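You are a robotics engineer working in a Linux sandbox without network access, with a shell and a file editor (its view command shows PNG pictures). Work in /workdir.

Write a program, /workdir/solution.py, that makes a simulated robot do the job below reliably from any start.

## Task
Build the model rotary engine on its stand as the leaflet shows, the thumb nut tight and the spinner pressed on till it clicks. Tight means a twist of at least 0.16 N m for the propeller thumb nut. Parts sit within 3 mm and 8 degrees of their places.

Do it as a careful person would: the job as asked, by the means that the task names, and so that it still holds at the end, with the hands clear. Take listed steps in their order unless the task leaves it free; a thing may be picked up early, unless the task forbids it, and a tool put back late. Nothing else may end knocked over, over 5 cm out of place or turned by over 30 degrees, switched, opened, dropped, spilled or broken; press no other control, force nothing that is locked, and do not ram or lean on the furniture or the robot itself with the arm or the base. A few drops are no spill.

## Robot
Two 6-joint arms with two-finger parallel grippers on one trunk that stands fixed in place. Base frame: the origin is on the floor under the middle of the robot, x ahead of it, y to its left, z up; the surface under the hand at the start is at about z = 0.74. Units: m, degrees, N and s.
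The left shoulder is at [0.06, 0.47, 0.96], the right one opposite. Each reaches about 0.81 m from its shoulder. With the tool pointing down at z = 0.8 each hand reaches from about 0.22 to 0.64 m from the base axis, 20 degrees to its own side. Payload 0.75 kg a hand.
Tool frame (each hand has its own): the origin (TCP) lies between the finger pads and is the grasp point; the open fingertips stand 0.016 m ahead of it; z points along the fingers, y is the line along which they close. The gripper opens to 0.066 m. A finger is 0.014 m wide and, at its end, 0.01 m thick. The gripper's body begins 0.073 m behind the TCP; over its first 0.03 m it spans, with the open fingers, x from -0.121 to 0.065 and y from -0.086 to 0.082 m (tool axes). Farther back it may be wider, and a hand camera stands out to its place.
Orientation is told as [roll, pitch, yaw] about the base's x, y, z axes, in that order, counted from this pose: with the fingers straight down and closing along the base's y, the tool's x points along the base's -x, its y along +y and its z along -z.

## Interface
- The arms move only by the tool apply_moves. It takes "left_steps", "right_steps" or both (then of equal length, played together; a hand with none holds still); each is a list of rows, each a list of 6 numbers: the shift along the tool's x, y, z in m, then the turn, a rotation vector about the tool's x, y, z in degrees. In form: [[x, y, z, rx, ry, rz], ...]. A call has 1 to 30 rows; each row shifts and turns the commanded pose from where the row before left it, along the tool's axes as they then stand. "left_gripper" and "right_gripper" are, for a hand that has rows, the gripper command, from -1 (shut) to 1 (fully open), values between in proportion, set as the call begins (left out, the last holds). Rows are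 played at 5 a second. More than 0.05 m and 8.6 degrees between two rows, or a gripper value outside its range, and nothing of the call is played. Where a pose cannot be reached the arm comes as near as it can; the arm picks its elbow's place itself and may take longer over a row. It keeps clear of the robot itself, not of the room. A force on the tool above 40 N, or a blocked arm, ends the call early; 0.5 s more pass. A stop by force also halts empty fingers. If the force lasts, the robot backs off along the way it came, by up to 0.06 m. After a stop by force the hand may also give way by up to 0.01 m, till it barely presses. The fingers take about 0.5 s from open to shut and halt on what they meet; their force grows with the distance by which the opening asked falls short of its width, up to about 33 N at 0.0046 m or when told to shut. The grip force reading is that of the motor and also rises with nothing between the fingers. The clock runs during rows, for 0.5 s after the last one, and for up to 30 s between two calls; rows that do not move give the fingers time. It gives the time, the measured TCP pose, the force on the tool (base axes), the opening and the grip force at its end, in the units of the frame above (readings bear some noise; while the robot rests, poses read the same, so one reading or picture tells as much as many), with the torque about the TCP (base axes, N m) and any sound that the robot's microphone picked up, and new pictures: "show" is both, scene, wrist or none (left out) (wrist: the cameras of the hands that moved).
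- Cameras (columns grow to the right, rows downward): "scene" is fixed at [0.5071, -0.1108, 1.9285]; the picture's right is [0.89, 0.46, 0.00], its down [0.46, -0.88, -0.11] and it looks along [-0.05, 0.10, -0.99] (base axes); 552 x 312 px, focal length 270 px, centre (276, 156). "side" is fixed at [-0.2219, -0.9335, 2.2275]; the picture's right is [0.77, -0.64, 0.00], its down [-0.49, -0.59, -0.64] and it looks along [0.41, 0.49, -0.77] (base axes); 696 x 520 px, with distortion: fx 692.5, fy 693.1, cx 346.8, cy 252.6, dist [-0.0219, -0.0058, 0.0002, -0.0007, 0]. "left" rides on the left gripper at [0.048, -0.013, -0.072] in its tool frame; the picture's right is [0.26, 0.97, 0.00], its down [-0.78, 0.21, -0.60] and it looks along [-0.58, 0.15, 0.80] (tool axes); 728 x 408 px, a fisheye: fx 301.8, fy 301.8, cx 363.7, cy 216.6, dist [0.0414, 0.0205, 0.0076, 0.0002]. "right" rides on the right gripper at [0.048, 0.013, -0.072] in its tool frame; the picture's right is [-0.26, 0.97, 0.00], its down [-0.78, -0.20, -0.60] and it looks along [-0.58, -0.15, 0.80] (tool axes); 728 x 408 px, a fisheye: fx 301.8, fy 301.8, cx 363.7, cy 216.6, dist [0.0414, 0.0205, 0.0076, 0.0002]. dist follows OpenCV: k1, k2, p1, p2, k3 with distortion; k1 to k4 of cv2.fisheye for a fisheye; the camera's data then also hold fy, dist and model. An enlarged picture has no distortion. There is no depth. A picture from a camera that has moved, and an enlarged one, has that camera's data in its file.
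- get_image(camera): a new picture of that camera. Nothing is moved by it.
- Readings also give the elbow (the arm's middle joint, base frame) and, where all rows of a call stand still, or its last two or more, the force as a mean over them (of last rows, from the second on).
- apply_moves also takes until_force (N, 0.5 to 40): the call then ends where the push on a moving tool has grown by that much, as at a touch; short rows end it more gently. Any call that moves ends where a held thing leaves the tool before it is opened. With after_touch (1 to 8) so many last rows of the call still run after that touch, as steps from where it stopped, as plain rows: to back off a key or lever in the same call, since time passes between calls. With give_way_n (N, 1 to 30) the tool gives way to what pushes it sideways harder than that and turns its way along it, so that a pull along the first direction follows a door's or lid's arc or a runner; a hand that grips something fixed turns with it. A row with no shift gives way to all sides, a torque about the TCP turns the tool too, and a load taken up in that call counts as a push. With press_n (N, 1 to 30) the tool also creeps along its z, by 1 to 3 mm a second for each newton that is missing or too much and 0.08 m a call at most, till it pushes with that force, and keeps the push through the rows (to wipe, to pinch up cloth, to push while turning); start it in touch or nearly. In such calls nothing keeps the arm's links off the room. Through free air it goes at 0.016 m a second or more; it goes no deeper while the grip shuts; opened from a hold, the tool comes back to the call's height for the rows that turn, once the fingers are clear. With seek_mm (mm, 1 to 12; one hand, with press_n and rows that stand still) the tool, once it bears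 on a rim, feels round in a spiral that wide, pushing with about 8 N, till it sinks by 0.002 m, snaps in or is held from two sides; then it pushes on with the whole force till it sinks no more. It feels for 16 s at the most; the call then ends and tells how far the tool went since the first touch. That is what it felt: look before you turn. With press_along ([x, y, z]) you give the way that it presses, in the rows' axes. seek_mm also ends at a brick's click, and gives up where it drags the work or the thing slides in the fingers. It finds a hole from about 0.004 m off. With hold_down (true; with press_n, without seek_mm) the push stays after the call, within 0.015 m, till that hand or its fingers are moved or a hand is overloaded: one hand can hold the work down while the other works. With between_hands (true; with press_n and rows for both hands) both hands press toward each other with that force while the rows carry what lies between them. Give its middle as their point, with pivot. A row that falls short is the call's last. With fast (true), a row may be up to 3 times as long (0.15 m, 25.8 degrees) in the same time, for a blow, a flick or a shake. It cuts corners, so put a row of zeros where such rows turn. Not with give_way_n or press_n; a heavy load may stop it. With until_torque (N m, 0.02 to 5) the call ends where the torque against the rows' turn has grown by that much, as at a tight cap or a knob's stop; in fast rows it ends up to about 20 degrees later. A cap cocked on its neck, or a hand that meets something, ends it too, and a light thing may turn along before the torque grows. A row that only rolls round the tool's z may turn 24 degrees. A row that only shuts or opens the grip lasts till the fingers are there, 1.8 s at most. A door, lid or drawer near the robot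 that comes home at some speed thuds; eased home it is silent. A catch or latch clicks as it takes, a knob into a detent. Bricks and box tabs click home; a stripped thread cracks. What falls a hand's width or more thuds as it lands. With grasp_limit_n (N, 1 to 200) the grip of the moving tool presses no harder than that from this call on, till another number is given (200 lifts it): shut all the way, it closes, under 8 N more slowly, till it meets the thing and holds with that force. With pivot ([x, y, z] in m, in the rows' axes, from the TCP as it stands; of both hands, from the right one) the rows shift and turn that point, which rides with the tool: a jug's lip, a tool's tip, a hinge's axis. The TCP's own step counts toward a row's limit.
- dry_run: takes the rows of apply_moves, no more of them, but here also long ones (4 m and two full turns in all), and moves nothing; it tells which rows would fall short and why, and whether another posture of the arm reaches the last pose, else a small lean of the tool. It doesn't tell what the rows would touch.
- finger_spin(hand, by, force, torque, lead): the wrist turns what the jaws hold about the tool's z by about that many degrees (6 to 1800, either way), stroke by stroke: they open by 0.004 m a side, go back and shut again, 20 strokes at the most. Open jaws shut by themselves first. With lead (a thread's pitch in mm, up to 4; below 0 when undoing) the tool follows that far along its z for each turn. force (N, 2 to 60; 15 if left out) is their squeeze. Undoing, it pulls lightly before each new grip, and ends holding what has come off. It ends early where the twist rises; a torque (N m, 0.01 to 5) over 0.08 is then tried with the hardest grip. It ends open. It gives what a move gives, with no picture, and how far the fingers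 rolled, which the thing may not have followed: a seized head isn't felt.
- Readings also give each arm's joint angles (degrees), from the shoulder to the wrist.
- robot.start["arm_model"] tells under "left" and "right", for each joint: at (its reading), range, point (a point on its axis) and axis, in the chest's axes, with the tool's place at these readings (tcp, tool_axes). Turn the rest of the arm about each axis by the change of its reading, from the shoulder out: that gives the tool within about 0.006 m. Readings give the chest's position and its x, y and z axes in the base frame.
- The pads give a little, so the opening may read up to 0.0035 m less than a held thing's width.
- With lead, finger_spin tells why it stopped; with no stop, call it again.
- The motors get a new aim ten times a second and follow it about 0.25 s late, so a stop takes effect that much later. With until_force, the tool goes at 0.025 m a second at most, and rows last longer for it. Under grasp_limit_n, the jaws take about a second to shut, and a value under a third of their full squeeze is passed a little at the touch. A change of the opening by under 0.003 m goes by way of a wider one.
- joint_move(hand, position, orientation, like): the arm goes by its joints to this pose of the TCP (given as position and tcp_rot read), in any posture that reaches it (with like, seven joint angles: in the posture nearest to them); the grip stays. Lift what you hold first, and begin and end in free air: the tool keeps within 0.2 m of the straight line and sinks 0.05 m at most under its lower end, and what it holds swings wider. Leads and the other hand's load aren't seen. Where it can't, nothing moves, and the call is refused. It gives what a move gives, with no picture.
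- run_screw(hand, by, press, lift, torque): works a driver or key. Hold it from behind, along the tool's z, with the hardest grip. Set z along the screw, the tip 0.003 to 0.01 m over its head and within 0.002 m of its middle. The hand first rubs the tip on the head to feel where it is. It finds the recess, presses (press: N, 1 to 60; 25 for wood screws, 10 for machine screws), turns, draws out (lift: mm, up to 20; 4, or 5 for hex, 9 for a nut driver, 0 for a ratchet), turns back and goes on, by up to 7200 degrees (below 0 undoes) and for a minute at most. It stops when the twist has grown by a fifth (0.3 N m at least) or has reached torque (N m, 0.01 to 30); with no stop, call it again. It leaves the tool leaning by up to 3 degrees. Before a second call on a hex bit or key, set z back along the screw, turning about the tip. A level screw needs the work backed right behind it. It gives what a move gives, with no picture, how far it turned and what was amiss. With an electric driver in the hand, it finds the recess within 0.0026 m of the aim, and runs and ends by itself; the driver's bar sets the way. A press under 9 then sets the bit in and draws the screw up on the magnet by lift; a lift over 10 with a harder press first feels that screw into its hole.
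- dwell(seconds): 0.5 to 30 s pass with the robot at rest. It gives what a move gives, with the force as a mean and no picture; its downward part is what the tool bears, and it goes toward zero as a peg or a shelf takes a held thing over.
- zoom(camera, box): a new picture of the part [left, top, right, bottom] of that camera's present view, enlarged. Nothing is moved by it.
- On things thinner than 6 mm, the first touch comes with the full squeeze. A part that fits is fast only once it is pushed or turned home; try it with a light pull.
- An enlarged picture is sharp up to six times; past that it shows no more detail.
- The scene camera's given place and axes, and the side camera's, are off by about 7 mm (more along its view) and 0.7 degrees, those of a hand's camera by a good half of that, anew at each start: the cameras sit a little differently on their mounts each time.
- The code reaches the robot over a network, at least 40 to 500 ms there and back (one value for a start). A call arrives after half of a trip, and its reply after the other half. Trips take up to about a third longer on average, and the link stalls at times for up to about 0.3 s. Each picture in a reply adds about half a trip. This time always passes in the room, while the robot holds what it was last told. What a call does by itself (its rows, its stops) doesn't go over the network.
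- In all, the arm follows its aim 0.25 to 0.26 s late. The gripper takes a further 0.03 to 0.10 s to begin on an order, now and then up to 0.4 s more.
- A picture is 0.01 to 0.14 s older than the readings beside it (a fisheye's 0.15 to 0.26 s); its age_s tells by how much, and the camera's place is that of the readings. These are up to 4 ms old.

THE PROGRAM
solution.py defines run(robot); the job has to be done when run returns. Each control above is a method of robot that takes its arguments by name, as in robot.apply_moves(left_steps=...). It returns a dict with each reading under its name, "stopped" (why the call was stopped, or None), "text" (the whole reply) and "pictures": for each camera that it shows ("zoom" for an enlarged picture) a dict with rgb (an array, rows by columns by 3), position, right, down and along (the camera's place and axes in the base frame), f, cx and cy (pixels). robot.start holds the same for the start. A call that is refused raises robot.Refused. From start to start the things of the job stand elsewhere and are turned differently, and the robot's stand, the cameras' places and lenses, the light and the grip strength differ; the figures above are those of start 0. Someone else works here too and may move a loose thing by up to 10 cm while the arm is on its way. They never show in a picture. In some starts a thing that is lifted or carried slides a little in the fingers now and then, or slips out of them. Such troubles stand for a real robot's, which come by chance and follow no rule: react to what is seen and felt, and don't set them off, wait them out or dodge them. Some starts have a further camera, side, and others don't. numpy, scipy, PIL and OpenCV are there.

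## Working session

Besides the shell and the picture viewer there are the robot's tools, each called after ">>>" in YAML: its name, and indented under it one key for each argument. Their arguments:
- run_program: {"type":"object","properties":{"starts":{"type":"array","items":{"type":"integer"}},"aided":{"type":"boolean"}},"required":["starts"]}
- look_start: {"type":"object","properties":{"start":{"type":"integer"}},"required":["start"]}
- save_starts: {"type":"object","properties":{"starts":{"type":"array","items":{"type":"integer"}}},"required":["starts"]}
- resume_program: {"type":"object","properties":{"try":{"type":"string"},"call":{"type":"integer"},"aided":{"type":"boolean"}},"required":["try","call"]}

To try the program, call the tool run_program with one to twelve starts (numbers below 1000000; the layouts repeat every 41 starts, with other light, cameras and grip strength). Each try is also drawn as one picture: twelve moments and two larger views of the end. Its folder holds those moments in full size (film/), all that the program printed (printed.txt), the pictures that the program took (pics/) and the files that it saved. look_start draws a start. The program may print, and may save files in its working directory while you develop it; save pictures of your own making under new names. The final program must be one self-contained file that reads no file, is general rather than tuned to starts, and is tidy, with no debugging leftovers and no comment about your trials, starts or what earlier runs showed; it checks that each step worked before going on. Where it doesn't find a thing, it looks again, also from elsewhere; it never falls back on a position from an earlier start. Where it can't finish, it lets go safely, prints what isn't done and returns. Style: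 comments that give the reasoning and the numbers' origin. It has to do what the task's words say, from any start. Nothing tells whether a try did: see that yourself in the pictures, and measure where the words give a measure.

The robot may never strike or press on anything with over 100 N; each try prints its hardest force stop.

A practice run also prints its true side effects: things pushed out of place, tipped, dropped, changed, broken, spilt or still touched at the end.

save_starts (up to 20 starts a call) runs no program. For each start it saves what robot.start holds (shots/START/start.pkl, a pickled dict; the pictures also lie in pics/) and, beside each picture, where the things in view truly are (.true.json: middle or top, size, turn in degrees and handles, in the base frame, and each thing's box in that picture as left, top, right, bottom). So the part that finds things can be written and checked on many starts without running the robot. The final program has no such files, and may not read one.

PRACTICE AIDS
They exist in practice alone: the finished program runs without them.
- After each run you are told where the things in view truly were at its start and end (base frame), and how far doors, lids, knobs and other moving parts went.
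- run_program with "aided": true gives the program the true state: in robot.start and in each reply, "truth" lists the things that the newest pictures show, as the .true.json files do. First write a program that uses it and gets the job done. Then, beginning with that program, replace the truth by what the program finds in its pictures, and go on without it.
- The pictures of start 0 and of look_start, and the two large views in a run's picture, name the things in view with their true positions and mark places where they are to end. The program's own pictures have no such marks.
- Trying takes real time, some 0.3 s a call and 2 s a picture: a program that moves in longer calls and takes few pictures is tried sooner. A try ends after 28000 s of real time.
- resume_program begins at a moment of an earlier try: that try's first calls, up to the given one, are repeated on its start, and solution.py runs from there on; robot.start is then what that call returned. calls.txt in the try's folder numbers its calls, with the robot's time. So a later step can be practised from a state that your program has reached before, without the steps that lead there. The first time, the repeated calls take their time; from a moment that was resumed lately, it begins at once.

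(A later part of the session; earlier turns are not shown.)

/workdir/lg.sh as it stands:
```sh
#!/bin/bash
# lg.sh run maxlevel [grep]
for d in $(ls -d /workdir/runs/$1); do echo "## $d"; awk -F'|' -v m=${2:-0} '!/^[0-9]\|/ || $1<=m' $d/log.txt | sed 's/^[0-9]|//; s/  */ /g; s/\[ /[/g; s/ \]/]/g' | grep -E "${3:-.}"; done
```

>>> run_program:
  starts: [44,50,47,57]
  aided: true

```text
start 44: the program ran to its end; ended at 1113 s after 732 calls; force stops 1, the hardest at 40 N; side effects: none; picture: runs/029_start44/film.png
truly, at the start (base frame, m): mounting ring middle [0.601, 0.149, 0.755], turned -103.0 degrees; intake pipe ring middle [0.645, 0.398, 0.757], turned -29.0 degrees; crankcase middle [0.585, -0.149, 0.759], turned -90.0 degrees; finned cylinder middle [0.321, 0.431, 0.763], turned 84.0 degrees; finned cylinder middle [0.319, 0.371, 0.763], turned 20.0 degrees; finned cylinder middle [0.5, 0.21, 0.763], turned 109.0 degrees; finned cylinder middle [0.492, 0.493, 0.749], turned -156.0 degrees; finned cylinder middle [0.374, 0.437, 0.763], turned 71.0 degrees; finned cylinder middle [0.523, 0.14, 0.763], turned -108.0 degrees; finned cylinder middle [0.435, 0.414, 0.763], turned -90.0 degrees; finned cylinder middle [0.45, 0.144, 0.763], turned -5.0 degrees; finned cylinder middle [0.364, 0.26, 0.763], turned -19.0 degrees; crankcase cover middle [0.415, -0.125, 0.754], turned 114.0 degrees; push rod ring middle [0.649, -0.344, 0.756], turned -44.0 degrees; propeller boss middle [0.415, -0.386, 0.754], turned 163.0 degrees; wooden propeller middle [0.298, 0.036, 0.756], turned -90.0 degrees
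truly, at the end (base frame, m): mounting ring middle [0.601, 0.149, 0.755], turned -104.0 degrees; intake pipe ring middle [0.645, 0.398, 0.757], turned -29.0 degrees; crankcase middle [0.585, -0.149, 0.759], turned -90.0 degrees; finned cylinder middle [0.321, 0.431, 0.763], turned 83.0 degrees; finned cylinder middle [0.319, 0.371, 0.763], turned 20.0 degrees; finned cylinder middle [0.5, 0.21, 0.763], turned 109.0 degrees; finned cylinder middle [0.492, 0.493, 0.749], turned -156.0 degrees; finned cylinder middle [0.374, 0.437, 0.763], turned 71.0 degrees; finned cylinder middle [0.523, 0.14, 0.763], turned -108.0 degrees; finned cylinder middle [0.435, 0.414, 0.763], turned -90.0 degrees; finned cylinder middle [0.45, 0.144, 0.763], turned -5.0 degrees; finned cylinder middle [0.364, 0.26, 0.763], turned -19.0 degrees; crankcase cover middle [0.415, -0.125, 0.754], turned 114.0 degrees; push rod ring middle [0.649, -0.345, 0.756], turned -44.0 degrees; propeller boss middle [0.415, -0.386, 0.754], turned 163.0 degrees; wooden propeller middle [0.298, 0.036, 0.756], turned -90.0 degrees

start 50: the program ran to its end; ended at 853 s after 530 calls; force stops 1, the hardest at 40 N; side effects: none; picture: runs/029_start50/film.png
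truly, at the start (base frame, m): mounting ring middle [0.567, 0.161, 0.755], turned 2.0 degrees; intake pipe ring middle [0.558, 0.348, 0.757], turned -90.0 degrees; crankcase middle [0.431, -0.15, 0.759], turned 167.0 degrees; finned cylinder middle [0.364, 0.474, 0.754], turned -11.0 degrees; finned cylinder middle [0.337, 0.241, 0.763], turned -179.0 degrees; finned cylinder middle [0.303, 0.404, 0.763], turned -50.0 degrees; finned cylinder middle [0.449, 0.483, 0.754], turned 179.0 degrees; finned cylinder middle [0.323, 0.321, 0.763], turned -148.0 degrees; finned cylinder middle [0.524, 0.483, 0.754], turned -85.0 degrees; finned cylinder middle [0.426, 0.35, 0.763], turned -56.0 degrees; finned cylinder middle [0.491, 0.196, 0.763], turned -122.0 degrees; finned cylinder middle [0.421, 0.426, 0.763], turned 85.0 degrees; crankcase cover middle [0.55, -0.243, 0.754], turned -18.0 degrees; push rod ring middle [0.542, -0.392, 0.756], turned 2.0 degrees; propeller boss middle [0.385, -0.385, 0.754], turned -105.0 degrees; wooden propeller middle [0.342, 0.025, 0.765], turned -90.0 degrees
truly, at the end (base frame, m): mounting ring middle [0.567, 0.161, 0.755], turned 2.0 degrees; intake pipe ring middle [0.558, 0.348, 0.757], turned -90.0 degrees; crankcase middle [0.431, -0.15, 0.759], turned 167.0 degrees; finned cylinder middle [0.364, 0.474, 0.754], turned -11.0 degrees; finned cylinder middle [0.337, 0.241, 0.763], turned -179.0 degrees; finned cylinder middle [0.303, 0.404, 0.763], turned -50.0 degrees; finned cylinder middle [0.449, 0.483, 0.754], turned 179.0 degrees; finned cylinder middle [0.323, 0.321, 0.763], turned -148.0 degrees; finned cylinder middle [0.524, 0.483, 0.754], turned -85.0 degrees; finned cylinder middle [0.426, 0.35, 0.763], turned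 -56.0 degrees; finned cylinder middle [0.491, 0.197, 0.763], turned -122.0 degrees; finned cylinder middle [0.421, 0.426, 0.763], turned 85.0 degrees; crankcase cover middle [0.55, -0.243, 0.754], turned -18.0 degrees; push rod ring middle [0.542, -0.392, 0.756], turned 2.0 degrees; propeller boss middle [0.385, -0.385, 0.754], turned -105.0 degrees; wooden propeller middle [0.342, 0.025, 0.765], turned -90.0 degrees

start 47: the program ran to its end; ended at 786 s after 539 calls; force stops 0; side effects: none; picture: runs/029_start47/film.png
truly, at the start (base frame, m): mounting ring middle [0.59, 0.25, 0.755], turned -90.0 degrees; intake pipe ring middle [0.558, 0.398, 0.757], turned -90.0 degrees; crankcase middle [0.585, -0.099, 0.759], turned -90.0 degrees; finned cylinder middle [0.433, 0.347, 0.763], turned 78.0 degrees; finned cylinder middle [0.429, 0.279, 0.763], turned -87.0 degrees; finned cylinder middle [0.343, 0.43, 0.763], turned -168.0 degrees; finned cylinder middle [0.359, 0.532, 0.758], turned -114.0 degrees; finned cylinder middle [0.307, 0.349, 0.763], turned -66.0 degrees; finned cylinder middle [0.613, 0.153, 0.763], turned -133.0 degrees; finned cylinder middle [0.513, 0.522, 0.759], turned -110.0 degrees; finned cylinder middle [0.473, 0.19, 0.763], turned -66.0 degrees; finned cylinder middle [0.49, 0.278, 0.763], turned -126.0 degrees; crankcase cover middle [0.453, -0.153, 0.754], turned 3.0 degrees; push rod ring middle [0.587, -0.28, 0.756], turned 86.0 degrees; propeller boss middle [0.347, -0.35, 0.754], turned 107.0 degrees; wooden propeller middle [0.309, 0.067, 0.756], turned -94.0 degrees
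truly, at the end (base frame, m): mounting ring middle [0.59, 0.25, 0.755], turned -90.0 degrees; intake pipe ring middle [0.558, 0.398, 0.757], turned -90.0 degrees; crankcase middle [0.585, -0.099, 0.759], turned -90.0 degrees; finned cylinder middle [0.434, 0.347, 0.763], turned 78.0 degrees; finned cylinder middle [0.429, 0.279, 0.763], turned -87.0 degrees; finned cylinder middle [0.343, 0.429, 0.763], turned -169.0 degrees; finned cylinder middle [0.359, 0.532, 0.758], turned -113.0 degrees; finned cylinder middle [0.308, 0.348, 0.763], turned -66.0 degrees; finned cylinder middle [0.613, 0.153, 0.763], turned -133.0 degrees; finned cylinder middle [0.514, 0.523, 0.759], turned -110.0 degrees; finned cylinder middle [0.474, 0.189, 0.763], turned -66.0 degrees; finned cylinder middle [0.491, 0.278, 0.763], turned -126.0 degrees; crankcase cover middle [0.453, -0.153, 0.754], turned 2.0 degrees; push rod ring middle [0.588, -0.28, 0.756], turned 86.0 degrees; propeller boss middle [0.347, -0.35, 0.754], turned 107.0 degrees; wooden propeller middle [0.309, 0.067, 0.756], turned -94.0 degrees

start 57: the program ran to its end; ended at 667 s after 417 calls; force stops 1, the hardest at 40 N; side effects: none; picture: runs/029_start57/film.png
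truly, at the start (base frame, m): mounting ring middle [0.506, 0.321, 0.755], turned 32.0 degrees; intake pipe ring middle [0.63, 0.503, 0.757], turned -98.0 degrees; crankcase middle [0.585, -0.049, 0.759], turned -90.0 degrees; finned cylinder middle [0.495, 0.567, 0.76], turned -109.0 degrees; finned cylinder middle [0.409, 0.479, 0.763], turned 3.0 degrees; finned cylinder middle [0.475, 0.245, 0.763], turned 35.0 degrees; finned cylinder middle [0.3, 0.497, 0.763], turned -73.0 degrees; finned cylinder middle [0.596, 0.251, 0.763], turned -132.0 degrees; finned cylinder middle [0.409, 0.351, 0.763], turned 36.0 degrees; finned cylinder middle [0.431, 0.545, 0.763], turned -27.0 degrees; finned cylinder middle [0.39, 0.416, 0.763], turned 53.0 degrees; finned cylinder middle [0.612, 0.099, 0.763], turned 174.0 degrees; crankcase cover middle [0.371, 0.175, 0.754], turned 41.0 degrees; push rod ring middle [0.599, -0.212, 0.756], turned -92.0 degrees; propeller boss middle [0.341, -0.206, 0.754], turned 22.0 degrees; wooden propeller middle [0.4, -0.168, 0.756], turned -95.0 degrees
truly, at the end (base frame, m): mounting ring middle [0.506, 0.321, 0.755], turned 32.0 degrees; intake pipe ring middle [0.63, 0.503, 0.757], turned -98.0 degrees; crankcase middle [0.585, -0.049, 0.759], turned -90.0 degrees; finned cylinder middle [0.495, 0.569, 0.759], turned -109.0 degrees; finned cylinder middle [0.409, 0.479, 0.763], turned 3.0 degrees; finned cylinder middle [0.475, 0.245, 0.763], turned 35.0 degrees; finned cylinder middle [0.3, 0.497, 0.763], turned -73.0 degrees; finned cylinder middle [0.596, 0.251, 0.763], turned -132.0 degrees; finned cylinder middle [0.409, 0.351, 0.763], turned 36.0 degrees; finned cylinder middle [0.431, 0.545, 0.763], turned -27.0 degrees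; finned cylinder middle [0.39, 0.416, 0.763], turned 53.0 degrees; finned cylinder middle [0.612, 0.099, 0.763], turned 174.0 degrees; crankcase cover middle [0.371, 0.175, 0.754], turned 41.0 degrees; push rod ring middle [0.599, -0.212, 0.756], turned -92.0 degrees; propeller boss middle [0.341, -0.206, 0.754], turned 22.0 degrees; wooden propeller middle [0.4, -0.168, 0.756], turned -97.0 degrees
```

```bash
cd /workdir; ./lg.sh '029*start50' 0 . | cut -c1-220 | sed 's/stopped in row/row/; s/; the commanded pose.*//' ; ./lg.sh '029*start44' 0 . | cut -c1-220 | sed 's/stopped in row/row/; s/; the commanded pose.*//' | grep -v 'torque grew' | tail -n +3 | awk 'NR<14 || NR>26'
```

```text
## /workdir/runs/029_start50
46|77 == checkpoint survey 46 cpu 54 rss 433
56|119 inspect thumb nut [444.2 -276.7 0.58] z [0. 0. 1.] merit 0.89
73|141 grip [-0.09 -0.77 -0.31 -0.15 0.03 -0.01] [0.87 0.87] opening 28.3 [0.11 -2.53 8.42]
106|184 entry [-0.13 -0.68 -5.4] seen [-0.09 -0.81 -5.59 0.19 0.33 -0.1]
109|186 down [0.06 -0.14 -0.74 -0.1 -0.03 0.01]
121|197 placed [-0.04 -0.02 7.78 0.06 0.04 -0.02] [0.77 0.83]
121|197 swing left [0.57 0. -0.82] [15. -105.]
137|237 stroke 120 0.08 op 28.4 28.3 [0.21 -0.11 -0.73] [-0.99 -1.55 -0.5] h 133.46
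148|257 stroke 120 0.12 op 28.7 28.7 [0.39 -0.52 -1.19] [-0.64 -0.19 -4.44] h 133.01
159|277 stroke 120 0.07 op 28.6 28.6 [-0.24 -0.21 -0.39] [0.31 1.89 -2.38] h 132.73
171|297 stroke 120 0.15 op 28.9 28.9 [-0.34 0.5 -0.59] [-0.09 0.31 -1.21] h 132.52
182|316 stroke 120 0.07 op 29.0 29.0 [0.21 -0.18 -0.8] [-0.21 -0.09 -1.16] h 132.25
192|333 stroke 120 0.11 op 28.4 28.4 [-0.45 0.46 -0.05] [-0.15 -0.6 -1.69] h 131.67
203|353 stroke 119 0.13 op 28.6 28.6 [0.73 -0.65 -1.23] [-0.19 1.46 -5.75] h 131.44
212|369 stroke 120 0.09 op 28.6 28.6 [-0.52 0.49 -0.16] [-0.24 1.09 -4.03] h 130.79
222|386 stroke 120 0.09 op 28.8 28.8 [-0.58 -0.08 -0.37] [-0.14 0.58 -2.86] h 130.54
231|403 stroke 120 0.09 op 28.9 28.9 [-0.21 0.71 -0.79] [-0.33 -0.33 -4.41] h 130.33
240|421 stroke 120 0.1 op 28.7 28.7 [-0.33 0.27 0.22] [-0.78 -1.56 -2.26] h 129.93
249|437 stroke 120 0.16 op 28.6 28.6 [0.37 -0.7 1.3] [-0.2 0.43 -2.71] h 129.42
257|452 stroke 120 0.09 op 28.7 28.6 [-0.59 0.83 0.81] [-0.08 -0.34 -1.06] h 129.06
265|468 stroke 120 0.0 op 28.6 28.6 [-0.47 0.78 1.16] [-0.07 -0.31 0.26] h 128.72
278|489 stroke 50 0.09 op 28.5 28.5 [-0. -0.06 -0.05] [-0. 0.43 -0.36] h 128.22
291|509 stroke 50 0.13 op 29.0 29.0 [0.54 0.76 0.21] [-0.33 -0.01 -0.24] h 128.11
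302|527 stroke 50 0.1 op 28.4 28.4 [-0.8 -0.87 0.51] [-0.53 0.34 -0.16] h 127.84
311|542 stroke 50 0.08 op 28.2 28.1 [0.02 0.18 0.26] [0.14 0.39 -0.01] h 127.62
320|559 stroke 50 0.12 op 29.1 29.1 [0.53 -0.14 -0.11] [-0.28 -0.29 -0.48] h 127.55
329|575 stroke 50 0.09 op 28.4 28.3 [-0.38 0.39 -0.12] [-0.46 0.57 -0.82] h 127.24
341|592 stroke 50 0.05 op 28.0 28.0 [-0.76 -0.17 -0.39] [-0.25 0.66 -1.06] h 127.13
352|610 stroke 50 0.07 op 28.8 28.8 [0.24 0.07 -0.05] [0.08 -0.15 0.1] h 127.00
362|628 stroke 50 0.11 op 28.6 28.6 [-0.3 -0.47 0.78] [-0.12 -0.41 0.8] h 126.85
371|645 !! [] row 22 (left hand): the torque grew by the amount asked
371|645 stroke 42 None op 28.0 28.1 [-0.01 -0.38 0.36] [0.24 -0.66 0.32] h 126.67
388|666 !! [] row 5 (left hand): the torque grew by the amount asked
388|666 stroke 8 None op 28.5 28.2 [-0.61 0.19 -0.88] [0.46 -0.17 -0.89] h 126.55
421|707 LOOSEN [-0.07 -0.17 -0.05 -0.1 -0.15 -0.05 -0.16 -0.19 -0.21 -0.29 -0.29 -0.3 -0.32 -0.27 -0.26 -0.28 -0.27 -0.18 -0.21 -0.27 -0.12 -0.12 -0.19 -0.16 -0.2] op 0.028
429|724 stroke 49 0.48 op 28.8 28.5 [0.63 0.87 0.23] [-1.51 -2.23 0.12] h 126.46
437|736 !! [] row 6 (left hand): the torque grew by the amount asked
437|736 stroke 9 None op 28.6 28.0 [-0.94 -0.58 0.97] [-1.09 0.09 0.51] h 126.46
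446|749 !! [] row 6 (left hand): the torque grew by the amount asked
446|749 stroke 10 None op 28.6 28.2 [-0.19 0.37 -0.89] [-0.49 -0.23 -0.74] h 126.46
448|752 == checkpoint tight 448 cpu 83 rss 433
459|769 inspect spinner [509.92 -163.13 -0.22] z [-0.01 0.01 1.] merit 0.68
474|789 grip [-0.3 0.36 0.62 -2.1 1.06 0.62] [0.7 0.68] opening 20.1 [-1.38 2.35 4.27]
509|831 entry [0.5 -0.45 -5.48] seen [0.38 -0.6 -5.67 -0.68 1.19 0.01]
510|833 !! ['heard: snap'] 
510|833 press 1 [-0.39 -0.21 143.5 -0.01 0.52 -0.21] [14.3, 14.1, 0.5] op 0.02
511|834 press 2 [-0.33 -0.06 143.49 0.25 0.18 -0.19] [11.7, 10.5, 3.6] op 0.02
512|835 press 3 [0.02 0.15 143.6 0.22 -0. -0.01] [-9.3, -10.4, 9.3] op 0.02
516|839 press 5 [0.21 0.21 143.59 0.09 0.03 0.06] [-11.0, -11.3, 13.9] op 0.02
517|840 press 7 [-0. -0.01 143.47 0.08 0.04 0.06] [6.5, 6.5, 16.7] op 0.02
518|841 press 10 [0.45 0.31 138.54 0.16 0.24 -0.2] [1.7, -0.2, 26.8] op 0.02
521|844 press 13 [0.57 0.33 138.28 0.33 0.12 -0.25] [6.6, 6.3, 30.2] op 0.02
522|845 press 16 [0.62 0.18 138.41 0.35 0.08 -0.3] [2.1, 1.7, 35.9] op 0.02
523|846 !! ['heard: pop'] row 3 (right hand): the force on the tool passed its limit at 40 N (the readings are from after the stop)
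523|846 press 20 [0.3 0.6 138.02 0.49 0.17 -0.27] [6.4, 6.0, 5.1] op 0.02
526|849 !! ['heard: snap'] 
527|850 !! ['heard: pop'] 
52|112 inspect thumb nut [499.34 -264.82 0.26] z [-0. -0. 1.] merit 0.91
67|131 grip [-0.23 0.18 0.06 -0.23 0.33 0.12] [0.84 0.84] opening 28.7 [-3.6 1.99 5.77]
111|182 entry [0.48 0.15 -5.36] seen [0.49 0.31 -5.03 0.76 -1.08 0.04]
115|185 down [0.76 0.4 -0.67 0.02 0.04 0.01]
125|193 placed [0.05 -0.01 7.73 -0.05 0.03 -0.] [0.75 0.79]
125|193 swing left [0.57 0. -0.82] [15. -105.]
140|229 stroke 120 0.09 op 28.5 28.6 [-0.58 -0.72 -0.06] [-0.31 -0.05 -0.1] h 134.46
150|245 stroke 120 0.07 op 28.6 28.6 [-0.28 0.76 0.29] [0.03 -0.19 0.01] h 134.12
161|263 stroke 120 0.11 op 28.9 28.9 [-0.6 1.14 -1.43] [0.43 1.81 -5.91] h 133.72
170|279 stroke 120 0.1 op 28.6 28.6 [-0.28 -0.37 1.48] [0.12 0.33 0.76] h 133.07
178|293 stroke 120 0.08 op 28.8 28.8 [-0.23 0.5 1.11] [0.11 0.16 0.79] h 132.75
188|311 stroke 120 0.09 op 28.6 28.6 [-0.1 0.07 -1.42] [0.29 1.27 -5.01] h 132.20
201|332 stroke 120 0.09 op 28.5 28.5 [0.32 -0.22 -0.52] [-0.2 -0.32 -0.7] h 132.15
360|594 stroke 49 0.37 op 29.0 28.4 [-0.32 -0.75 0.85] [0.02 0.39 0.75] h 127.36
369|612 stroke 50 0.11 op 28.8 28.5 [0.21 0.8 -0.81] [-0.43 1.4 -0.96] h 127.24
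379|628 stroke 50 0.35 op 28.5 28.0 [0.16 -0.17 1.38] [-2.35 -5.36 0.85] h 127.24
388|637 stroke 1 None op 28.3 28.4 [-0.32 -0.12 -0.15] [0.39 1.22 -0.23] h 126.05
428|685 LOOSEN [-0.37 -0.35 -0.27 -0.4 -0.37 -0.27 -0.32 -0.25 -0.24 -0.23 -0.2 -0.22 -0.18 -0.14 -0.1 -0.15 -0.1 -0.1 -0.11 -0.03 -0.04 -0.04 -0.07 -0.09 -0.1] op 0.0287
439|706 stroke 49 0.16 op 29.0 29.0 [-0.01 0.15 1.28] [-0.09 -0.71 1.46] h 127.03
446|721 !! [] row 25 (left hand): the held thing left the tool
446|721 stroke 50 -0.06 op 28.5 0.0 [0.7 -0.46 0.27] [-5.73 -11.11 8.29] h 127.03
447|723 TROUBLE the fingers lose the thumb nut
491|784 placed [0.02 -0.01 0.32 0.12 0.1 0.01] [0.81 0.8]
491|784 swing left [0.57 0. -0.82] [20. -115.]
505|812 stroke 12 None op 28.3 28.6 [1.14 0.51 0.16] [1.2 -1. 0.18] h 126.66
523|834 !! [] row 22 (left hand): the held thing left the tool
523|834 stroke 41 -0.1 op 28.1 0.0 [1.67 -0.76 5.85] [-0.36 -9.75 10.19] h 126.73
524|835 TROUBLE the fingers lose the thumb nut
551|871 placed [0.03 -0.01 0.29 0.14 0.1 0.] [0.8 0.78]
551|871 swing left [0.57 0. -0.82] [20. -115.]
566|901 stroke 24 None op 29.1 28.8 [0.22 0.52 -0.38] [-2.19 -2.99 -0.21] h 127.16
584|922 !! [] row 12 (left hand): the held thing left the tool
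584|922 stroke 19 0.02 op 28.1 0.1 [0.43 -1.24 4.1] [1.81 -5.64 12.43] h 125.83
585|923 TROUBLE the fingers lose the thumb nut
612|960 placed [0.01 0.01 0.26 0.16 0.15 -0.] [0.82 0.77]
612|960 swing left [0.57 0. -0.82] [20. -115.]
627|989 stroke 16 None op 28.7 28.0 [-0.03 -0.34 0.74] [0.43 -0.64 -0.58] h 126.78
643|1006 stroke 15 None op 28.9 28.0 [-0.27 -0.09 0.83] [-0.2 -0.63 -0.35] h 126.43
650|1012 == checkpoint tight 650 cpu 115 rss 424
660|1023 inspect spinner [304.27 -193.64 0.96] z [0. -0. 1.] merit 0.83
677|1045 grip [0.04 0.2 -0.23 -0.66 -1.74 0.02] [0.75 0.75] opening 20.2 [-3.23 0.94 3.66]
710|1090 entry [0.4 0.3 -3.59] seen [0.41 0.28 -3.44 -0.03 -0.57 -0.03]
711|1092 press 1 [-0.19 -0.38 146.44 0.03 0.09 -0.42] [-4.7, -5.4, 0.9] op 0.0202
712|1093 !! ['heard: snap'] 
712|1093 press 2 [0.24 0.03 143.85 0.01 0.13 -0.41] [-3.6, -3.8, 4.9] op 0.0202
713|1095 press 3 [0.04 0.14 143.85 0.01 0.14 -0.39] [7.2, 8.1, 3.2] op 0.0202
717|1098 press 5 [0.28 0.18 143.73 0.32 -0.08 -0.46] [6.0, 8.4, 7.3] op 0.0202
718|1099 press 7 [0.64 0.16 143.56 0.43 0.01 -0.49] [-2.8, -2.5, 19.1] op 0.0202
719|1100 press 10 [1.03 0.07 138.31 -0.11 -0.06 -0.16] [1.6, 1.1, 25.8] op 0.0203
722|1103 press 13 [1.14 0.3 138.21 0.01 -0.18 -0.19] [6.5, 5.8, 28.4] op 0.0203
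723|1104 press 16 [1.17 0.16 138.12 0.29 -0.2 -0.35] [7.1, 8.0, 34.2] op 0.0203
724|1105 !! [] row 3 (right hand): the force on the tool passed its limit at 40 N (the readings are from after the stop)
724|1105 press 20 [0.72 0.54 138.3 0.23 -0.31 -0.24] [0.0, 0.1, 5.3] op 0.0203
```

```bash
cd /workdir; for s in 47 57; do ./lg.sh "029*start$s" 0 . | cut -c1-260 | sed 's/stopped in row/row/; s/; the commanded pose.*//' | grep -v 'torque grew' | tail -n 24; done
```

```text
288|500 stroke 135 0.13 op 28.6 28.2 [-0.39 0.98 0.46] [-4.65 -0.19 -9.63] h 128.84
298|519 stroke 135 0.11 op 28.9 28.9 [0.19 -0.76 -1.25] [-4.42 3.34 -15.24] h 128.37
310|537 stroke 50 0.13 op 28.8 28.8 [-0.02 1.18 -1.27] [-0.89 0.51 -0.69] h 127.90
319|552 stroke 49 0.11 op 28.5 28.2 [0.23 0.14 -0.47] [0.11 0.48 -0.21] h 127.91
328|567 stroke 50 0.12 op 28.9 28.5 [-0.47 0.07 0.24] [0.59 0.35 0.1] h 128.17
340|584 stroke 50 0.12 op 28.9 28.9 [0.48 0.54 0.45] [0.66 -0.38 0.66] h 128.36
350|600 stroke 49 0.37 op 28.3 28.8 [1.07 0.71 0.16] [0.5 -0.88 -0.34] h 128.17
359|610 stroke 4 None op 28.6 28.0 [0.05 -0.12 -0.16] [0.57 -0.2 -0.84] h 128.04
366|615 == checkpoint tight 366 cpu 86 rss 430
378|633 inspect spinner [410.62 33.98 1.94] z [-0.01 0. 1.] merit 0.68
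394|652 grip [0.44 -0.98 -1.82 1.28 1.4 -0.09] [0.74 0.73] opening 20.7 [0.73 -1.16 5.62]
430|690 entry [0.18 -0.46 -1.11] seen [0.28 -0.2 -1.62 0.21 0.94 0.1]
457|713 entry [0.32 -1.16 -0.91] seen [0.17 -1.1 -1.47 0.25 0.73 0.1]
488|739 entry [0.77 0.84 -0.86] seen [0.86 0.62 -1.42 -0.08 -0.08 0.31]
520|766 entry [0.2 0.21 -4.8] seen [0.32 0.06 -5.83 0.36 0.71 -0.12]
521|768 press 1 [-0.13 0.36 144.57 -0.12 -0.04 -0.05] [15.8, -13.0, -0.3] op 0.0207
522|769 !! ['heard: snap'] 
522|769 press 2 [0.77 0.12 143.92 0.07 -0.26 0.06] [-1.6, 1.9, 2.6] op 0.0207
523|770 press 3 [0.87 0.09 143.95 -0.09 -0.12 0.18] [-1.0, 2.2, 5.2] op 0.0207
526|773 press 5 [0.66 0.16 143.87 -0.13 -0.07 0.01] [10.6, -7.7, 12.3] op 0.0207
527|774 press 7 [1.1 0.23 144.1 0.05 -0.01 -0.03] [-3.8, 5.1, 15.4] op 0.0207
528|775 press 10 [0.8 0.41 143.9 0.03 0.02 0.1] [11.1, -9.5, 16.6] op 0.0207
531|778 press 13 [0.91 0.87 143.68 -0.13 -0.2 0.21] [9.7, -6.6, 21.2] op 0.0207
532|779 press 16 [-0.35 1.84 135.49 0.45 0.67 -0.05] [-8.8, 8.8, 31.5] op 0.0208
275|474 stroke 145 0.04 op 29.3 29.2 [-0.27 -0.24 0.07] [-0.22 -0.78 -2.11] h 129.13
284|492 stroke 145 0.04 op 29.3 29.3 [-0.09 -0.2 0.23] [-0.42 -0.75 -0.53] h 128.66
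292|507 stroke 50 0.07 op 28.5 28.5 [-0.61 -0.48 0.44] [-0.05 0.26 0.37] h 128.23
300|520 stroke 50 0.02 op 28.8 28.8 [-0.65 -0.29 -0.36] [0.07 0.27 -0.41] h 128.23
308|534 stroke 49 0.16 op 28.3 28.2 [-0.25 -0.21 0.03] [0.33 0.43 -0.22] h 128.15
316|545 stroke 10 None op 28.8 28.8 [-0.48 -0.29 -0.53] [-0.08 0.01 -0.53] h 127.92
327|556 stroke 2 None op 28.6 28.1 [-0.11 0.24 -0.48] [-1.05 0.37 -1.48] h 127.77
333|561 == checkpoint tight 333 cpu 84 rss 426
344|577 inspect spinner [467.51 -249.92 0.24] z [-0. 0.01 1.] merit 0.71
357|595 grip [-0.12 0.17 0.13 2.1 0.6 -0.08] [0.68 0.68] opening 20.6 [0.87 -4.58 5.51]
396|645 entry [0.47 -0.02 -3.66] seen [0.61 0.06 -3.53 -0.81 0.32 -0.29]
397|646 !! ['heard: snap'] 
397|646 press 1 [-0.08 0.12 144.25 -0.1 -0.07 -0.01] [14.0, 19.1, -0.1] op 0.0206
398|648 press 2 [0.09 0.17 144.27 0.19 -0.2 0.18] [-0.1, 0.4, -1.2] op 0.0206
399|649 press 3 [0.61 0.33 143.89 0.34 -0.25 0.27] [-7.2, -10.6, 8.2] op 0.0206
403|652 press 5 [0.81 0.36 143.76 0.21 -0.15 0.22] [-6.0, -7.9, 13.7] op 0.0206
404|654 press 7 [0.66 0.21 143.86 0.21 -0.22 0.26] [8.0, 11.6, 12.5] op 0.0206
405|655 press 10 [1.11 -0.21 137.53 -0.14 -0.11 0.15] [-11.3, -14.8, 22.1] op 0.0208
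408|657 press 13 [1.34 -0.03 137.35 -0. -0.28 0.12] [5.4, 7.4, 27.3] op 0.0208
409|659 press 16 [1.59 -0.12 137.23 0.3 -0.53 0.09] [6.8, 8.8, 35.1] op 0.0208
410|660 !! [] row 3 (right hand): the force on the tool passed its limit at 40 N (the readings are from after the stop)
410|660 press 20 [0.65 0.22 137.41 0.43 -0.35 0.25] [-4.9, -6.4, 0.8] op 0.0208
411|661 !! ['heard: pop'] 
413|662 !! ['heard: snap'] 
```

```bash
cd /workdir; wc -l src/*.py; wc -c src/*.py; cat solution.py; cat dev3.py; cat ed.py; cat lg.sh
```

```text
   110 src/a_geom.py
   150 src/b_grid.py
   416 src/c_arm.py
   252 src/d_shape.py
   216 src/e_parts.py
    31 src/f_survey.py
   333 src/g_find.py
   129 src/h_bench.py
   328 src/i_plan.py
   486 src/j_hands.py
   232 src/k_build.py
   125 src/l_top.py
  2808 total
  3141 src/a_geom.py
  8000 src/b_grid.py
 21540 src/c_arm.py
 13203 src/d_shape.py
  9899 src/e_parts.py
  1483 src/f_survey.py
 17712 src/g_find.py
  6974 src/h_bench.py
 19018 src/i_plan.py
 26576 src/j_hands.py
 11623 src/k_build.py
  7563 src/l_top.py
146732 total
import sys; sys.path.insert(0,'/workdir')
from dev3 import *
START=int(os.getcwd().split('start')[-1])
if 1:
    def probe(job,nut,swing,firm):
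        if START%2 or getattr(job,'probed',0): return
        job.probed=1; arm=swing.arm; h=nut.pose[2,3]; y0=firm[-1]
        def at(y): return arm.solve(job.centred(h,y)@swing.grasp,0)
        arm.follow([at(y0-6*DEG),at(y0-6*DEG),at(y0)],still=1); arm.settle(job.centred(h,y0)@swing.grasp,1.2*MM,1.5*MM,2*DEG)
        arm.send([],opening=0,still=4); out=[]
        for k in range(1,26):
            arm.follow([at(y0+1.5*k*DEG)],still=2); out.append(arm.twist)
        log('LOOSEN',np.array(out),'op',arm.opening); arm.follow([arm.q],opening=NUT_OPENING,still=2)
        for i in range(3): job.stroke(nut,swing,firm,200,TIGHT)
Finisher.probe=probe
def spinner(job):
    nut=job.bench.all(NUT)[0]
    goal=job.fetch(SPINNER,next(iter(job.bench.loose(SPINNER)),None),[Goal(job.centred(0.141,y*DEG),0,24*MM) for y in range(0,360,10)])
    T=job.thread(goal,4,nut)
    arm=job.holder; w=job.other(arm); s=job.held
    for f in (1,2,3,5,7,10,13,16,20,25):
        z=job.carried().pose[2,3]; T[2,3]=z
        arm.follow([arm.solve(job.tool_for(T),0)],push=-f*Z,still=2); log('press',f,gap(job.centred(0,heading(T)),job.carried().pose)/U,job.robot.last[arm.side+'_wrist_force'],'op',arm.opening)
        if arm.clicks: log([l for l in job.robot.last['text'].split('\n') if 'click' in l],list(job.robot.last)); break
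        if job.carried().pose[2,3]<nut.pose[2,3]+0.008 or arm.stopped: break
        if f in (3,10): job.height_of(s,w,0.132,0.156)
    job.height_of(s,w,0.132,0.156); arm.follow([arm.q],still=2); job.let_go(T); job.height_of(s,w,0.132,0.156)
@guarded
def run(robot):
    job=begin(robot,Finisher); job.survey(); save(job,'survey')
    if START>=100:
        for k in (RING,INTAKE,CRANKCASE): job.attempt(job.fit,job.bring_disc,k); save(job,k.name.split()[0])
        for s in slot_order(job.bench,job.arms,job.bench.all(CRANKCASE)[0]) if START>=200 else ():
            log('SLOT',s); job.attempt(job.fit,job.bring_cylinder,s)
        save(job,'cylinders')
        for k in (COVER,PUSH_RODS,BOSS,PROPELLER,WASHER): job.attempt(job.fit,job.bring_disc,k); save(job,k.name.split()[-1])
    job.attempt(job.fit_nut); save(job,'tight')
    job.attempt(spinner,job)
"""dev harness: logging, overlays, checkpoints"""
import sys,os,pickle,time,traceback,glob; sys.path.insert(0,'/workdir/src'); sys.path.insert(0,'/workdir')
from dev2 import *
import a_geom
exec('from %s import *'%sorted(glob.glob('/workdir/src/?_*.py'))[-1].split('/')[-1][:-3])
KINDS={k.name:k for k in KIT}
def _kind(n): return KINDS[n]
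Kind.__reduce__=lambda self:(_kind,(self.name,))
class Proxy:
    def __init__(s,r,n=0): s._r=r; s.n=n; s.Refused=r.Refused; s.start=r.start; s.clock=0; s.last=None
    def __getattr__(s,k):
        f=getattr(s._r,k)
        def g(**a):
            s.n+=1; o=f(**a); s.clock=o.get('clock',s.clock); s.last=o
            if k in('apply_moves','joint_move','dwell','finger_spin'):
                snd=[l for l in o['text'].split('\n') if 'sound' in l.lower() or 'heard' in l.lower()]
                if snd or o.get('stopped'): _log('    !!',snd,o.get('stopped') or '')
            return o
        return g
ST={}
def _log(*a,level=0):
    r=ST.get('robot'); P('%d|%d|%d'%(level,r.n if r else 0,r.clock if r else 0),*a)
def _show(tag,v,*things):
    d=View.__new__(View); d.__dict__.update({k:x for k,x in v.__dict__.items() if k not in('fingers','blind')})
    keep(d,tag,things=[(t.kind.name,t.pose.copy()) for t in things],call=ST['robot'].n); _log('  pic',len(LOG)-1,tag,level=2)
def save(job,name):
    r=job.robot; job.robot=None
    for a in job.arms: a.robot=None
    pickle.dump((job,r.n),open('ck_%s.pkl'%name,'wb')); job.robot=r
    for a in job.arms: a.robot=r
    _log('== checkpoint',name,r.n,'cpu %.0f'%time.process_time(),'rss',__import__('resource').getrusage(0).ru_maxrss//1024)
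def begin(robot,cls,ck=None):
    HOOKS['log']=_log; HOOKS['show']=_show
    if ck:
        job,n=pickle.load(open(ck,'rb')); job.__class__=cls; r=Proxy(robot,n); job.robot=r
        for a in job.arms: a.robot=r
    else: r=Proxy(robot); job=cls(r)
    ST['robot']=r; return job
def guarded(f):
    def run(robot):
        try: f(robot)
        except Exception: _log(traceback.format_exc()); print(traceback.format_exc()[-300:])
    return run
def sub(path, old, new):
    path='/workdir/src/'+path+'.py'; s=open(path).read(); assert s.count(old)==1, (path, s.count(old), old[:70]); open(path,'w').write(s.replace(old,new))
def func(path, name, new):
    """replace a whole def (method or function) by name; new='' deletes"""
    import re
    path='/workdir/src/'+path+'.py'; L=open(path).read().split('\n')
    i=[k for k,l in enumerate(L) if re.match(r'\s*def %s\('%name,l)]; assert len(i)==1,(name,i); i=i[0]
    ind=len(L[i])-len(L[i].lstrip()); j=i+1
    while j<len(L) and (not L[j].strip() or len(L[j])-len(L[j].lstrip())>ind): j+=1
    while not L[j-1].strip(): j-=1
    L[i:j]=new.strip('\n').split('\n') if new else []
    open(path,'w').write('\n'.join(L))
def append(path,new):
    open('/workdir/src/'+path+'.py','a').write(new)
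#!/bin/bash
# lg.sh run maxlevel [grep]
for d in $(ls -d /workdir/runs/$1); do echo "## $d"; awk -F'|' -v m=${2:-0} '!/^[0-9]\|/ || $1<=m' $d/log.txt | sed 's/^[0-9]|//; s/  */ /g; s/\[ /[/g; s/ \]/]/g' | grep -E "${3:-.}"; done
```

```bash
cd /workdir; cat src/k_build.py
```

```text
from j_hands import *

# ---------------------------------------------------------------- building the engine

SEATED = 1.8 * MM       # well within the 3 mm that are asked for
Pending = collections.namedtuple('Pending', 'thing on_reference reference rise')


class Builder(Hands):

    def __init__(self, robot):
        super().__init__(robot)
        self.pending = None     # the part that has been brought to the model, but isn't known to be seated yet

    def on_axis(self, height):
        return apply(self.stand.pose, Z * height * MM)

    def above(self, T):
        """How far the held thing is above a pose."""
        return self.carried().pose[2, 3] - T[2, 3]

    def look_at_grip(self):
        return self.find_grip([self.holder.zoom_on(extent(self.carried(), 10 * MM))])

    # ---- into a slot or onto the shaft

    def line_up(self, at, reference, focus, anchor, within):
        """Holds the thing just above its way in, measuring and correcting till the pictures agree.

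        at gives the thing's pose at a height above that, by the model's place as last seen.
        """
        arm, before, unseen = self.holder, None, 0
        for _ in range(4):
            seen = self.relate(reference, focus, anchor)
            unseen += not seen
            if unseen > 2:
                raise Trouble('the %s and the %s do not show together' % (self.held.kind.name, reference.kind.name))
            T = self.tool_for(at(4))
            arm.settle(T, within, 2 * MM, 0.8 * DEG)
            self.check(arm)
            log(' over', gap(at(0), self.carried().pose) / U, seen, level=1)  #dev
            if seen and before is not None and norm(gap(before, T) / np.r_[[1 * MM] * 3, [1.5 * DEG] * 3]) < 1:
                return
            before = T

    def enter(self, at, reference, focus, depth, doubt):
        """Lowers the held thing so many millimetres into its way in, and makes sure that it went.

        What lands on a rim either holds the hand up or tips between the fingers, which only a picture tells.
        The other hand's camera is unsure along its line of sight, by doubt, so further tries vary the aim that way.
        """
        arm, anchor = self.holder, reference.pose
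        sight = unit((self.other(arm).camera()[:3, 3] - focus.mean(0)) * [1, 1, 0])
        self.take_bearings(arm)
        for aside in np.array([0, 1, -1, 0, 2, -2])[:, None] * doubt * sight:
            def aim(height):
                return shifted(at(height), aside)

            self.line_up(aim, reference, focus, anchor, 0.45 * MM)
            self.guide = at(0)
            arm.sink(self.tool_for(aim(-depth)), (0.4 * depth + 0.8) * MM, 0.7 * MM)
            self.check(arm)
            felt = gap(at(0), self.carried().pose) / U  #dev
            self.look_at_grip()
            log(' entry', felt[:3], 'seen', gap(at(0), self.carried().pose) / U)  #dev
            if self.above(at(0)) < -0.55 * depth * MM:
                return
            arm.follow(arm.line(self.tool_for(at(8)), 4 * MM) or [arm.q], still=2)
        raise Trouble('the %s does not find its way in' % self.held.kind.name)

    def slide_down(self, T):
        """Takes the held thing down what guides it to a pose, and rocks it a little where it sticks."""
        arm = self.holder
        for _ in range(3):
            stalls = 0
            while self.above(T) > 0.7 * MM and stalls < 3:
                left = self.above(T)
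                # A push that is held back must not turn sideways, or friction wedges the part on its guide.
                push = -Z * (0.5 + min(left / (8 * MM), 1.5) + 1.5 * stalls)
                low = shifted(T, Z * max(left - (2 if stalls else 7) * MM, 0))
                rocks = np.array([[1, 0, 2], [0, 1, -2], [-1, 0, 2], [0, -1, -2]] * bool(stalls) + [[0, 0, 0]]) * 0.8 * DEG * stalls
                arm.follow([arm.toward(self.tool_for(nudged(low, np.r_[0, 0, 0, rock])), arm.q) for rock in rocks.repeat(2, 0)], push=push)
                self.check(arm)
                stalls = stalls + 1 if left - self.above(T) < 0.3 * min(left, 8 * MM) else 0
                log('   slide', gap(T, self.carried().pose) / U, stalls, level=1)  #dev
            self.look_at_grip()
            log(' down', gap(T, self.carried().pose) / U)  #dev
            if self.above(T) < SEATED:
                return

    def thread(self, goal, depth=8, reference=None):
        """Threads the held disc onto the shaft, or the mounting ring onto the rods. Returns the goal's pose.

        reference is the part that shows where the shaft is, if that is not the stand itself.
        """
        arm, kind, on_stand = self.holder, self.held.kind, inv(self.stand.pose) @ goal.pose
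        entry = ROD_TOP if kind is RING else SHAFT_TOP

        def at(height):
            return self.stand.pose @ pose(Z * (entry + height) * MM, on_stand[:3, :3])

        self.go(arm, self.tool_for(at(SHAFT_TOP + 14 - entry)))
        self.pending = Pending(self.held, pose(Z * kind.seat, on_stand[:3, :3]), self.stand, SHAFT_TOP * MM - kind.seat)
        focus = np.array([self.on_axis(entry - drop) for drop in range(0, 32, 2)])
        self.watch(arm, focus, [self.tool_for(at(4)), self.tool_for(goal.pose)], kind.sketch)
        if kind is RING:
            self.guide = at(0)
            arm.follow(arm.line(self.tool_for(at(14)), 8 * MM) or [arm.q], learn=True, still=2)
        self.enter(at, reference or self.stand, focus, depth, 1 * MM)
        return self.stand.pose @ on_stand

    def bring_disc(self, kind):
        goal = self.fetch(kind, next(iter(self.bench.loose(kind)), None), seats_on_shaft(self.stand, kind))
        T = self.thread(goal)
        self.slide_down(T)
        self.let_go(shifted(T, Z * (kind.seat - T[2, 3])))

    def best_cylinder(self, goal):
        """The loose cylinder that is easiest to bring to a slot, as far as is known."""
        loose, best = self.bench.loose(CYLINDER), None
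        for thing in loose:
            move = choose(self.bench, self.arms, thing, [goal], limit=best[0] - 0.3 if best else 8)
            best = (move.cost, thing) if move else best
        if best:
            return best[1]
        wanted = choose(self.bench, self.arms, Thing(CYLINDER, pose(Z), None), [goal], picking=False)
        return min(loose, key=lambda thing: norm(thing.middle - (wanted.arm.shoulder if wanted else 0)), default=None)

    def bring_cylinder(self, slot):
        case = self.bench.all(CRANKCASE)[0]
        goal = slot_goal(case, slot)
        self.fetch(CYLINDER, self.best_cylinder(goal), [goal])
        arm = self.holder

        def at(height):     # the slots are 16 mm deep
            return shifted(slot_pose(case.pose, slot), (16 + height) * MM * Z)

        self.go(arm, self.tool_for(at(12)))
        self.pending = Pending(self.held, slot_pose(np.eye(4), slot), case, 18 * MM)
        flange = apply(at(0), np.array([[x, y, z] for x in (-1, 6) for y in (-7, 0, 7) for z in (-7, 2, 12)]) * MM)
        self.watch(arm, flange, [self.tool_for(at(4)), self.tool_for(at(-16))])
        self.enter(at, case, extent(case, 2 * MM), 4, 0.25 * MM)
        self.slide_down(at(-16))
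        self.let_go(at(-16))

    # ---- making sure

    def find_placed(self, at_once):
        """Looks for the pending part at its seat or somewhat above, and notes it there if it shows.

        at_once begins with the cameras where they are.
        """
        thing, reference, rise = self.pending.thing, self.pending.reference, self.pending.rise
        seat, fit = self.seat(), Thing(thing.kind, thing.pose, None)
        about = reference.middle if thing.kind is CYLINDER else self.on_axis(SHAFT_TOP - 10)
        points = np.concatenate([extent(Thing(thing.kind, shifted(seat, Z * up), None), 8 * MM) for up in (0, rise)] + [[about + Z * 15 * MM]])
        for near in (True, False)[not at_once:]:
            views = [arm.zoom_on(points) for arm in self.arms] if near else self.look_round(points)
            for view in views:
                self.align(view, reference, about, [(thing.kind.sketch, seat)])
            others, fits = [self.occluders(view, thing) for view in views], []
            for up in np.arange(0, rise + 3 * MM, 6 * MM) if views else ():
                fit = Thing(thing.kind, shifted(seat, Z * up), None)
                fit.slide_to_fit(views, others, Z[None], 3 * MM)
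                fits.append((fit.seen(views, width=0.7 * MM, others=others) + 0.05 * (up == 0), up, fit))
            if fits:
                fit = max(fits)[2]
                for reach in (2 * MM, 1 * MM):
                    fit.spread = spread_of(0.7 * MM, np.array([1.5, 1.5, 2]) * DEG)
                    shares = [fit.measure(view, reach, hiding) for view, hiding in zip(views, others)]
                log(' placed', gap(seat, fit.pose) / U, np.array(shares))  #dev
                for view in views: show('placed', view, fit)  #dev
                height = fit.pose[2, 3] - seat[2, 3]
                # It takes better evidence to grasp a part again than to leave it be.
                if max(shares) > 0.42 and (height < SEATED or not near or min(shares) > 0.42):
                    thing.pose, thing.placed = fit.pose if height > SEATED else seat, True
                    return

    def seat(self):
        return self.pending.reference.pose @ self.pending.on_reference

    def seat_again(self):
        """Takes hold of a part that has stuck on its way down, and slides it on."""
        thing, seat = self.pending.thing, self.seat()
        goals = [Goal(shifted(seat, Z * slide * MM), slide / 2, 0) for slide in (0, 4, 8, 16, 28)
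                 if slide * MM < thing.pose[2, 3] - seat[2, 3] - 1 * MM]
        move = choose(self.bench, self.arms, thing, goals)
        if move is None:
            raise Trouble('the %s has stuck where no hand can take it' % thing.kind.name)
        self.grasp(move.arm, thing, move.grasp)
        self.guide = seat
        self.look_at_grip()
        self.slide_down(move.goal.pose)
        self.let_go(seat)

    def deliver(self, bring, *arguments):
        """Brings a part to the model, unless an earlier try or a slip has left it there. Returns the part."""
        if self.pending:
            self.find_placed(False)
        if not (self.pending and self.pending.thing.placed):
            self.pending = None
            bring(*arguments)
            self.find_placed(True)      # it can't have left its guide, even if it doesn't show
        return self.pending.thing

    def fit(self, bring, *arguments):
        """Brings a part to the model and sees to it that it is seated."""
        thing = self.deliver(bring, *arguments)
        for tries in itertools.count():
            if thing.pose[2, 3] - self.seat()[2, 3] < SEATED:
                break
            if tries == 2:
                raise Trouble('the %s does not go down to its seat' % thing.kind.name)
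            self.seat_again()
            self.find_placed(False)
        self.pending = None

    def attempt(self, step, *arguments):
        """Does a step, and after a mishap begins it anew."""
        self.bench.setbacks = 0
        for mishaps in itertools.count():
            try:
                if mishaps:
                    self.pending = None if self.holder and not self.slipped() else self.pending
                    self.recover()
                    self.find_stand()
                return step(*arguments)
            except (Trouble, self.robot.Refused) as trouble:
                log('TROUBLE', trouble)  #dev
                self.bench.setbacks += 1
                if mishaps == 5:
                    raise
```

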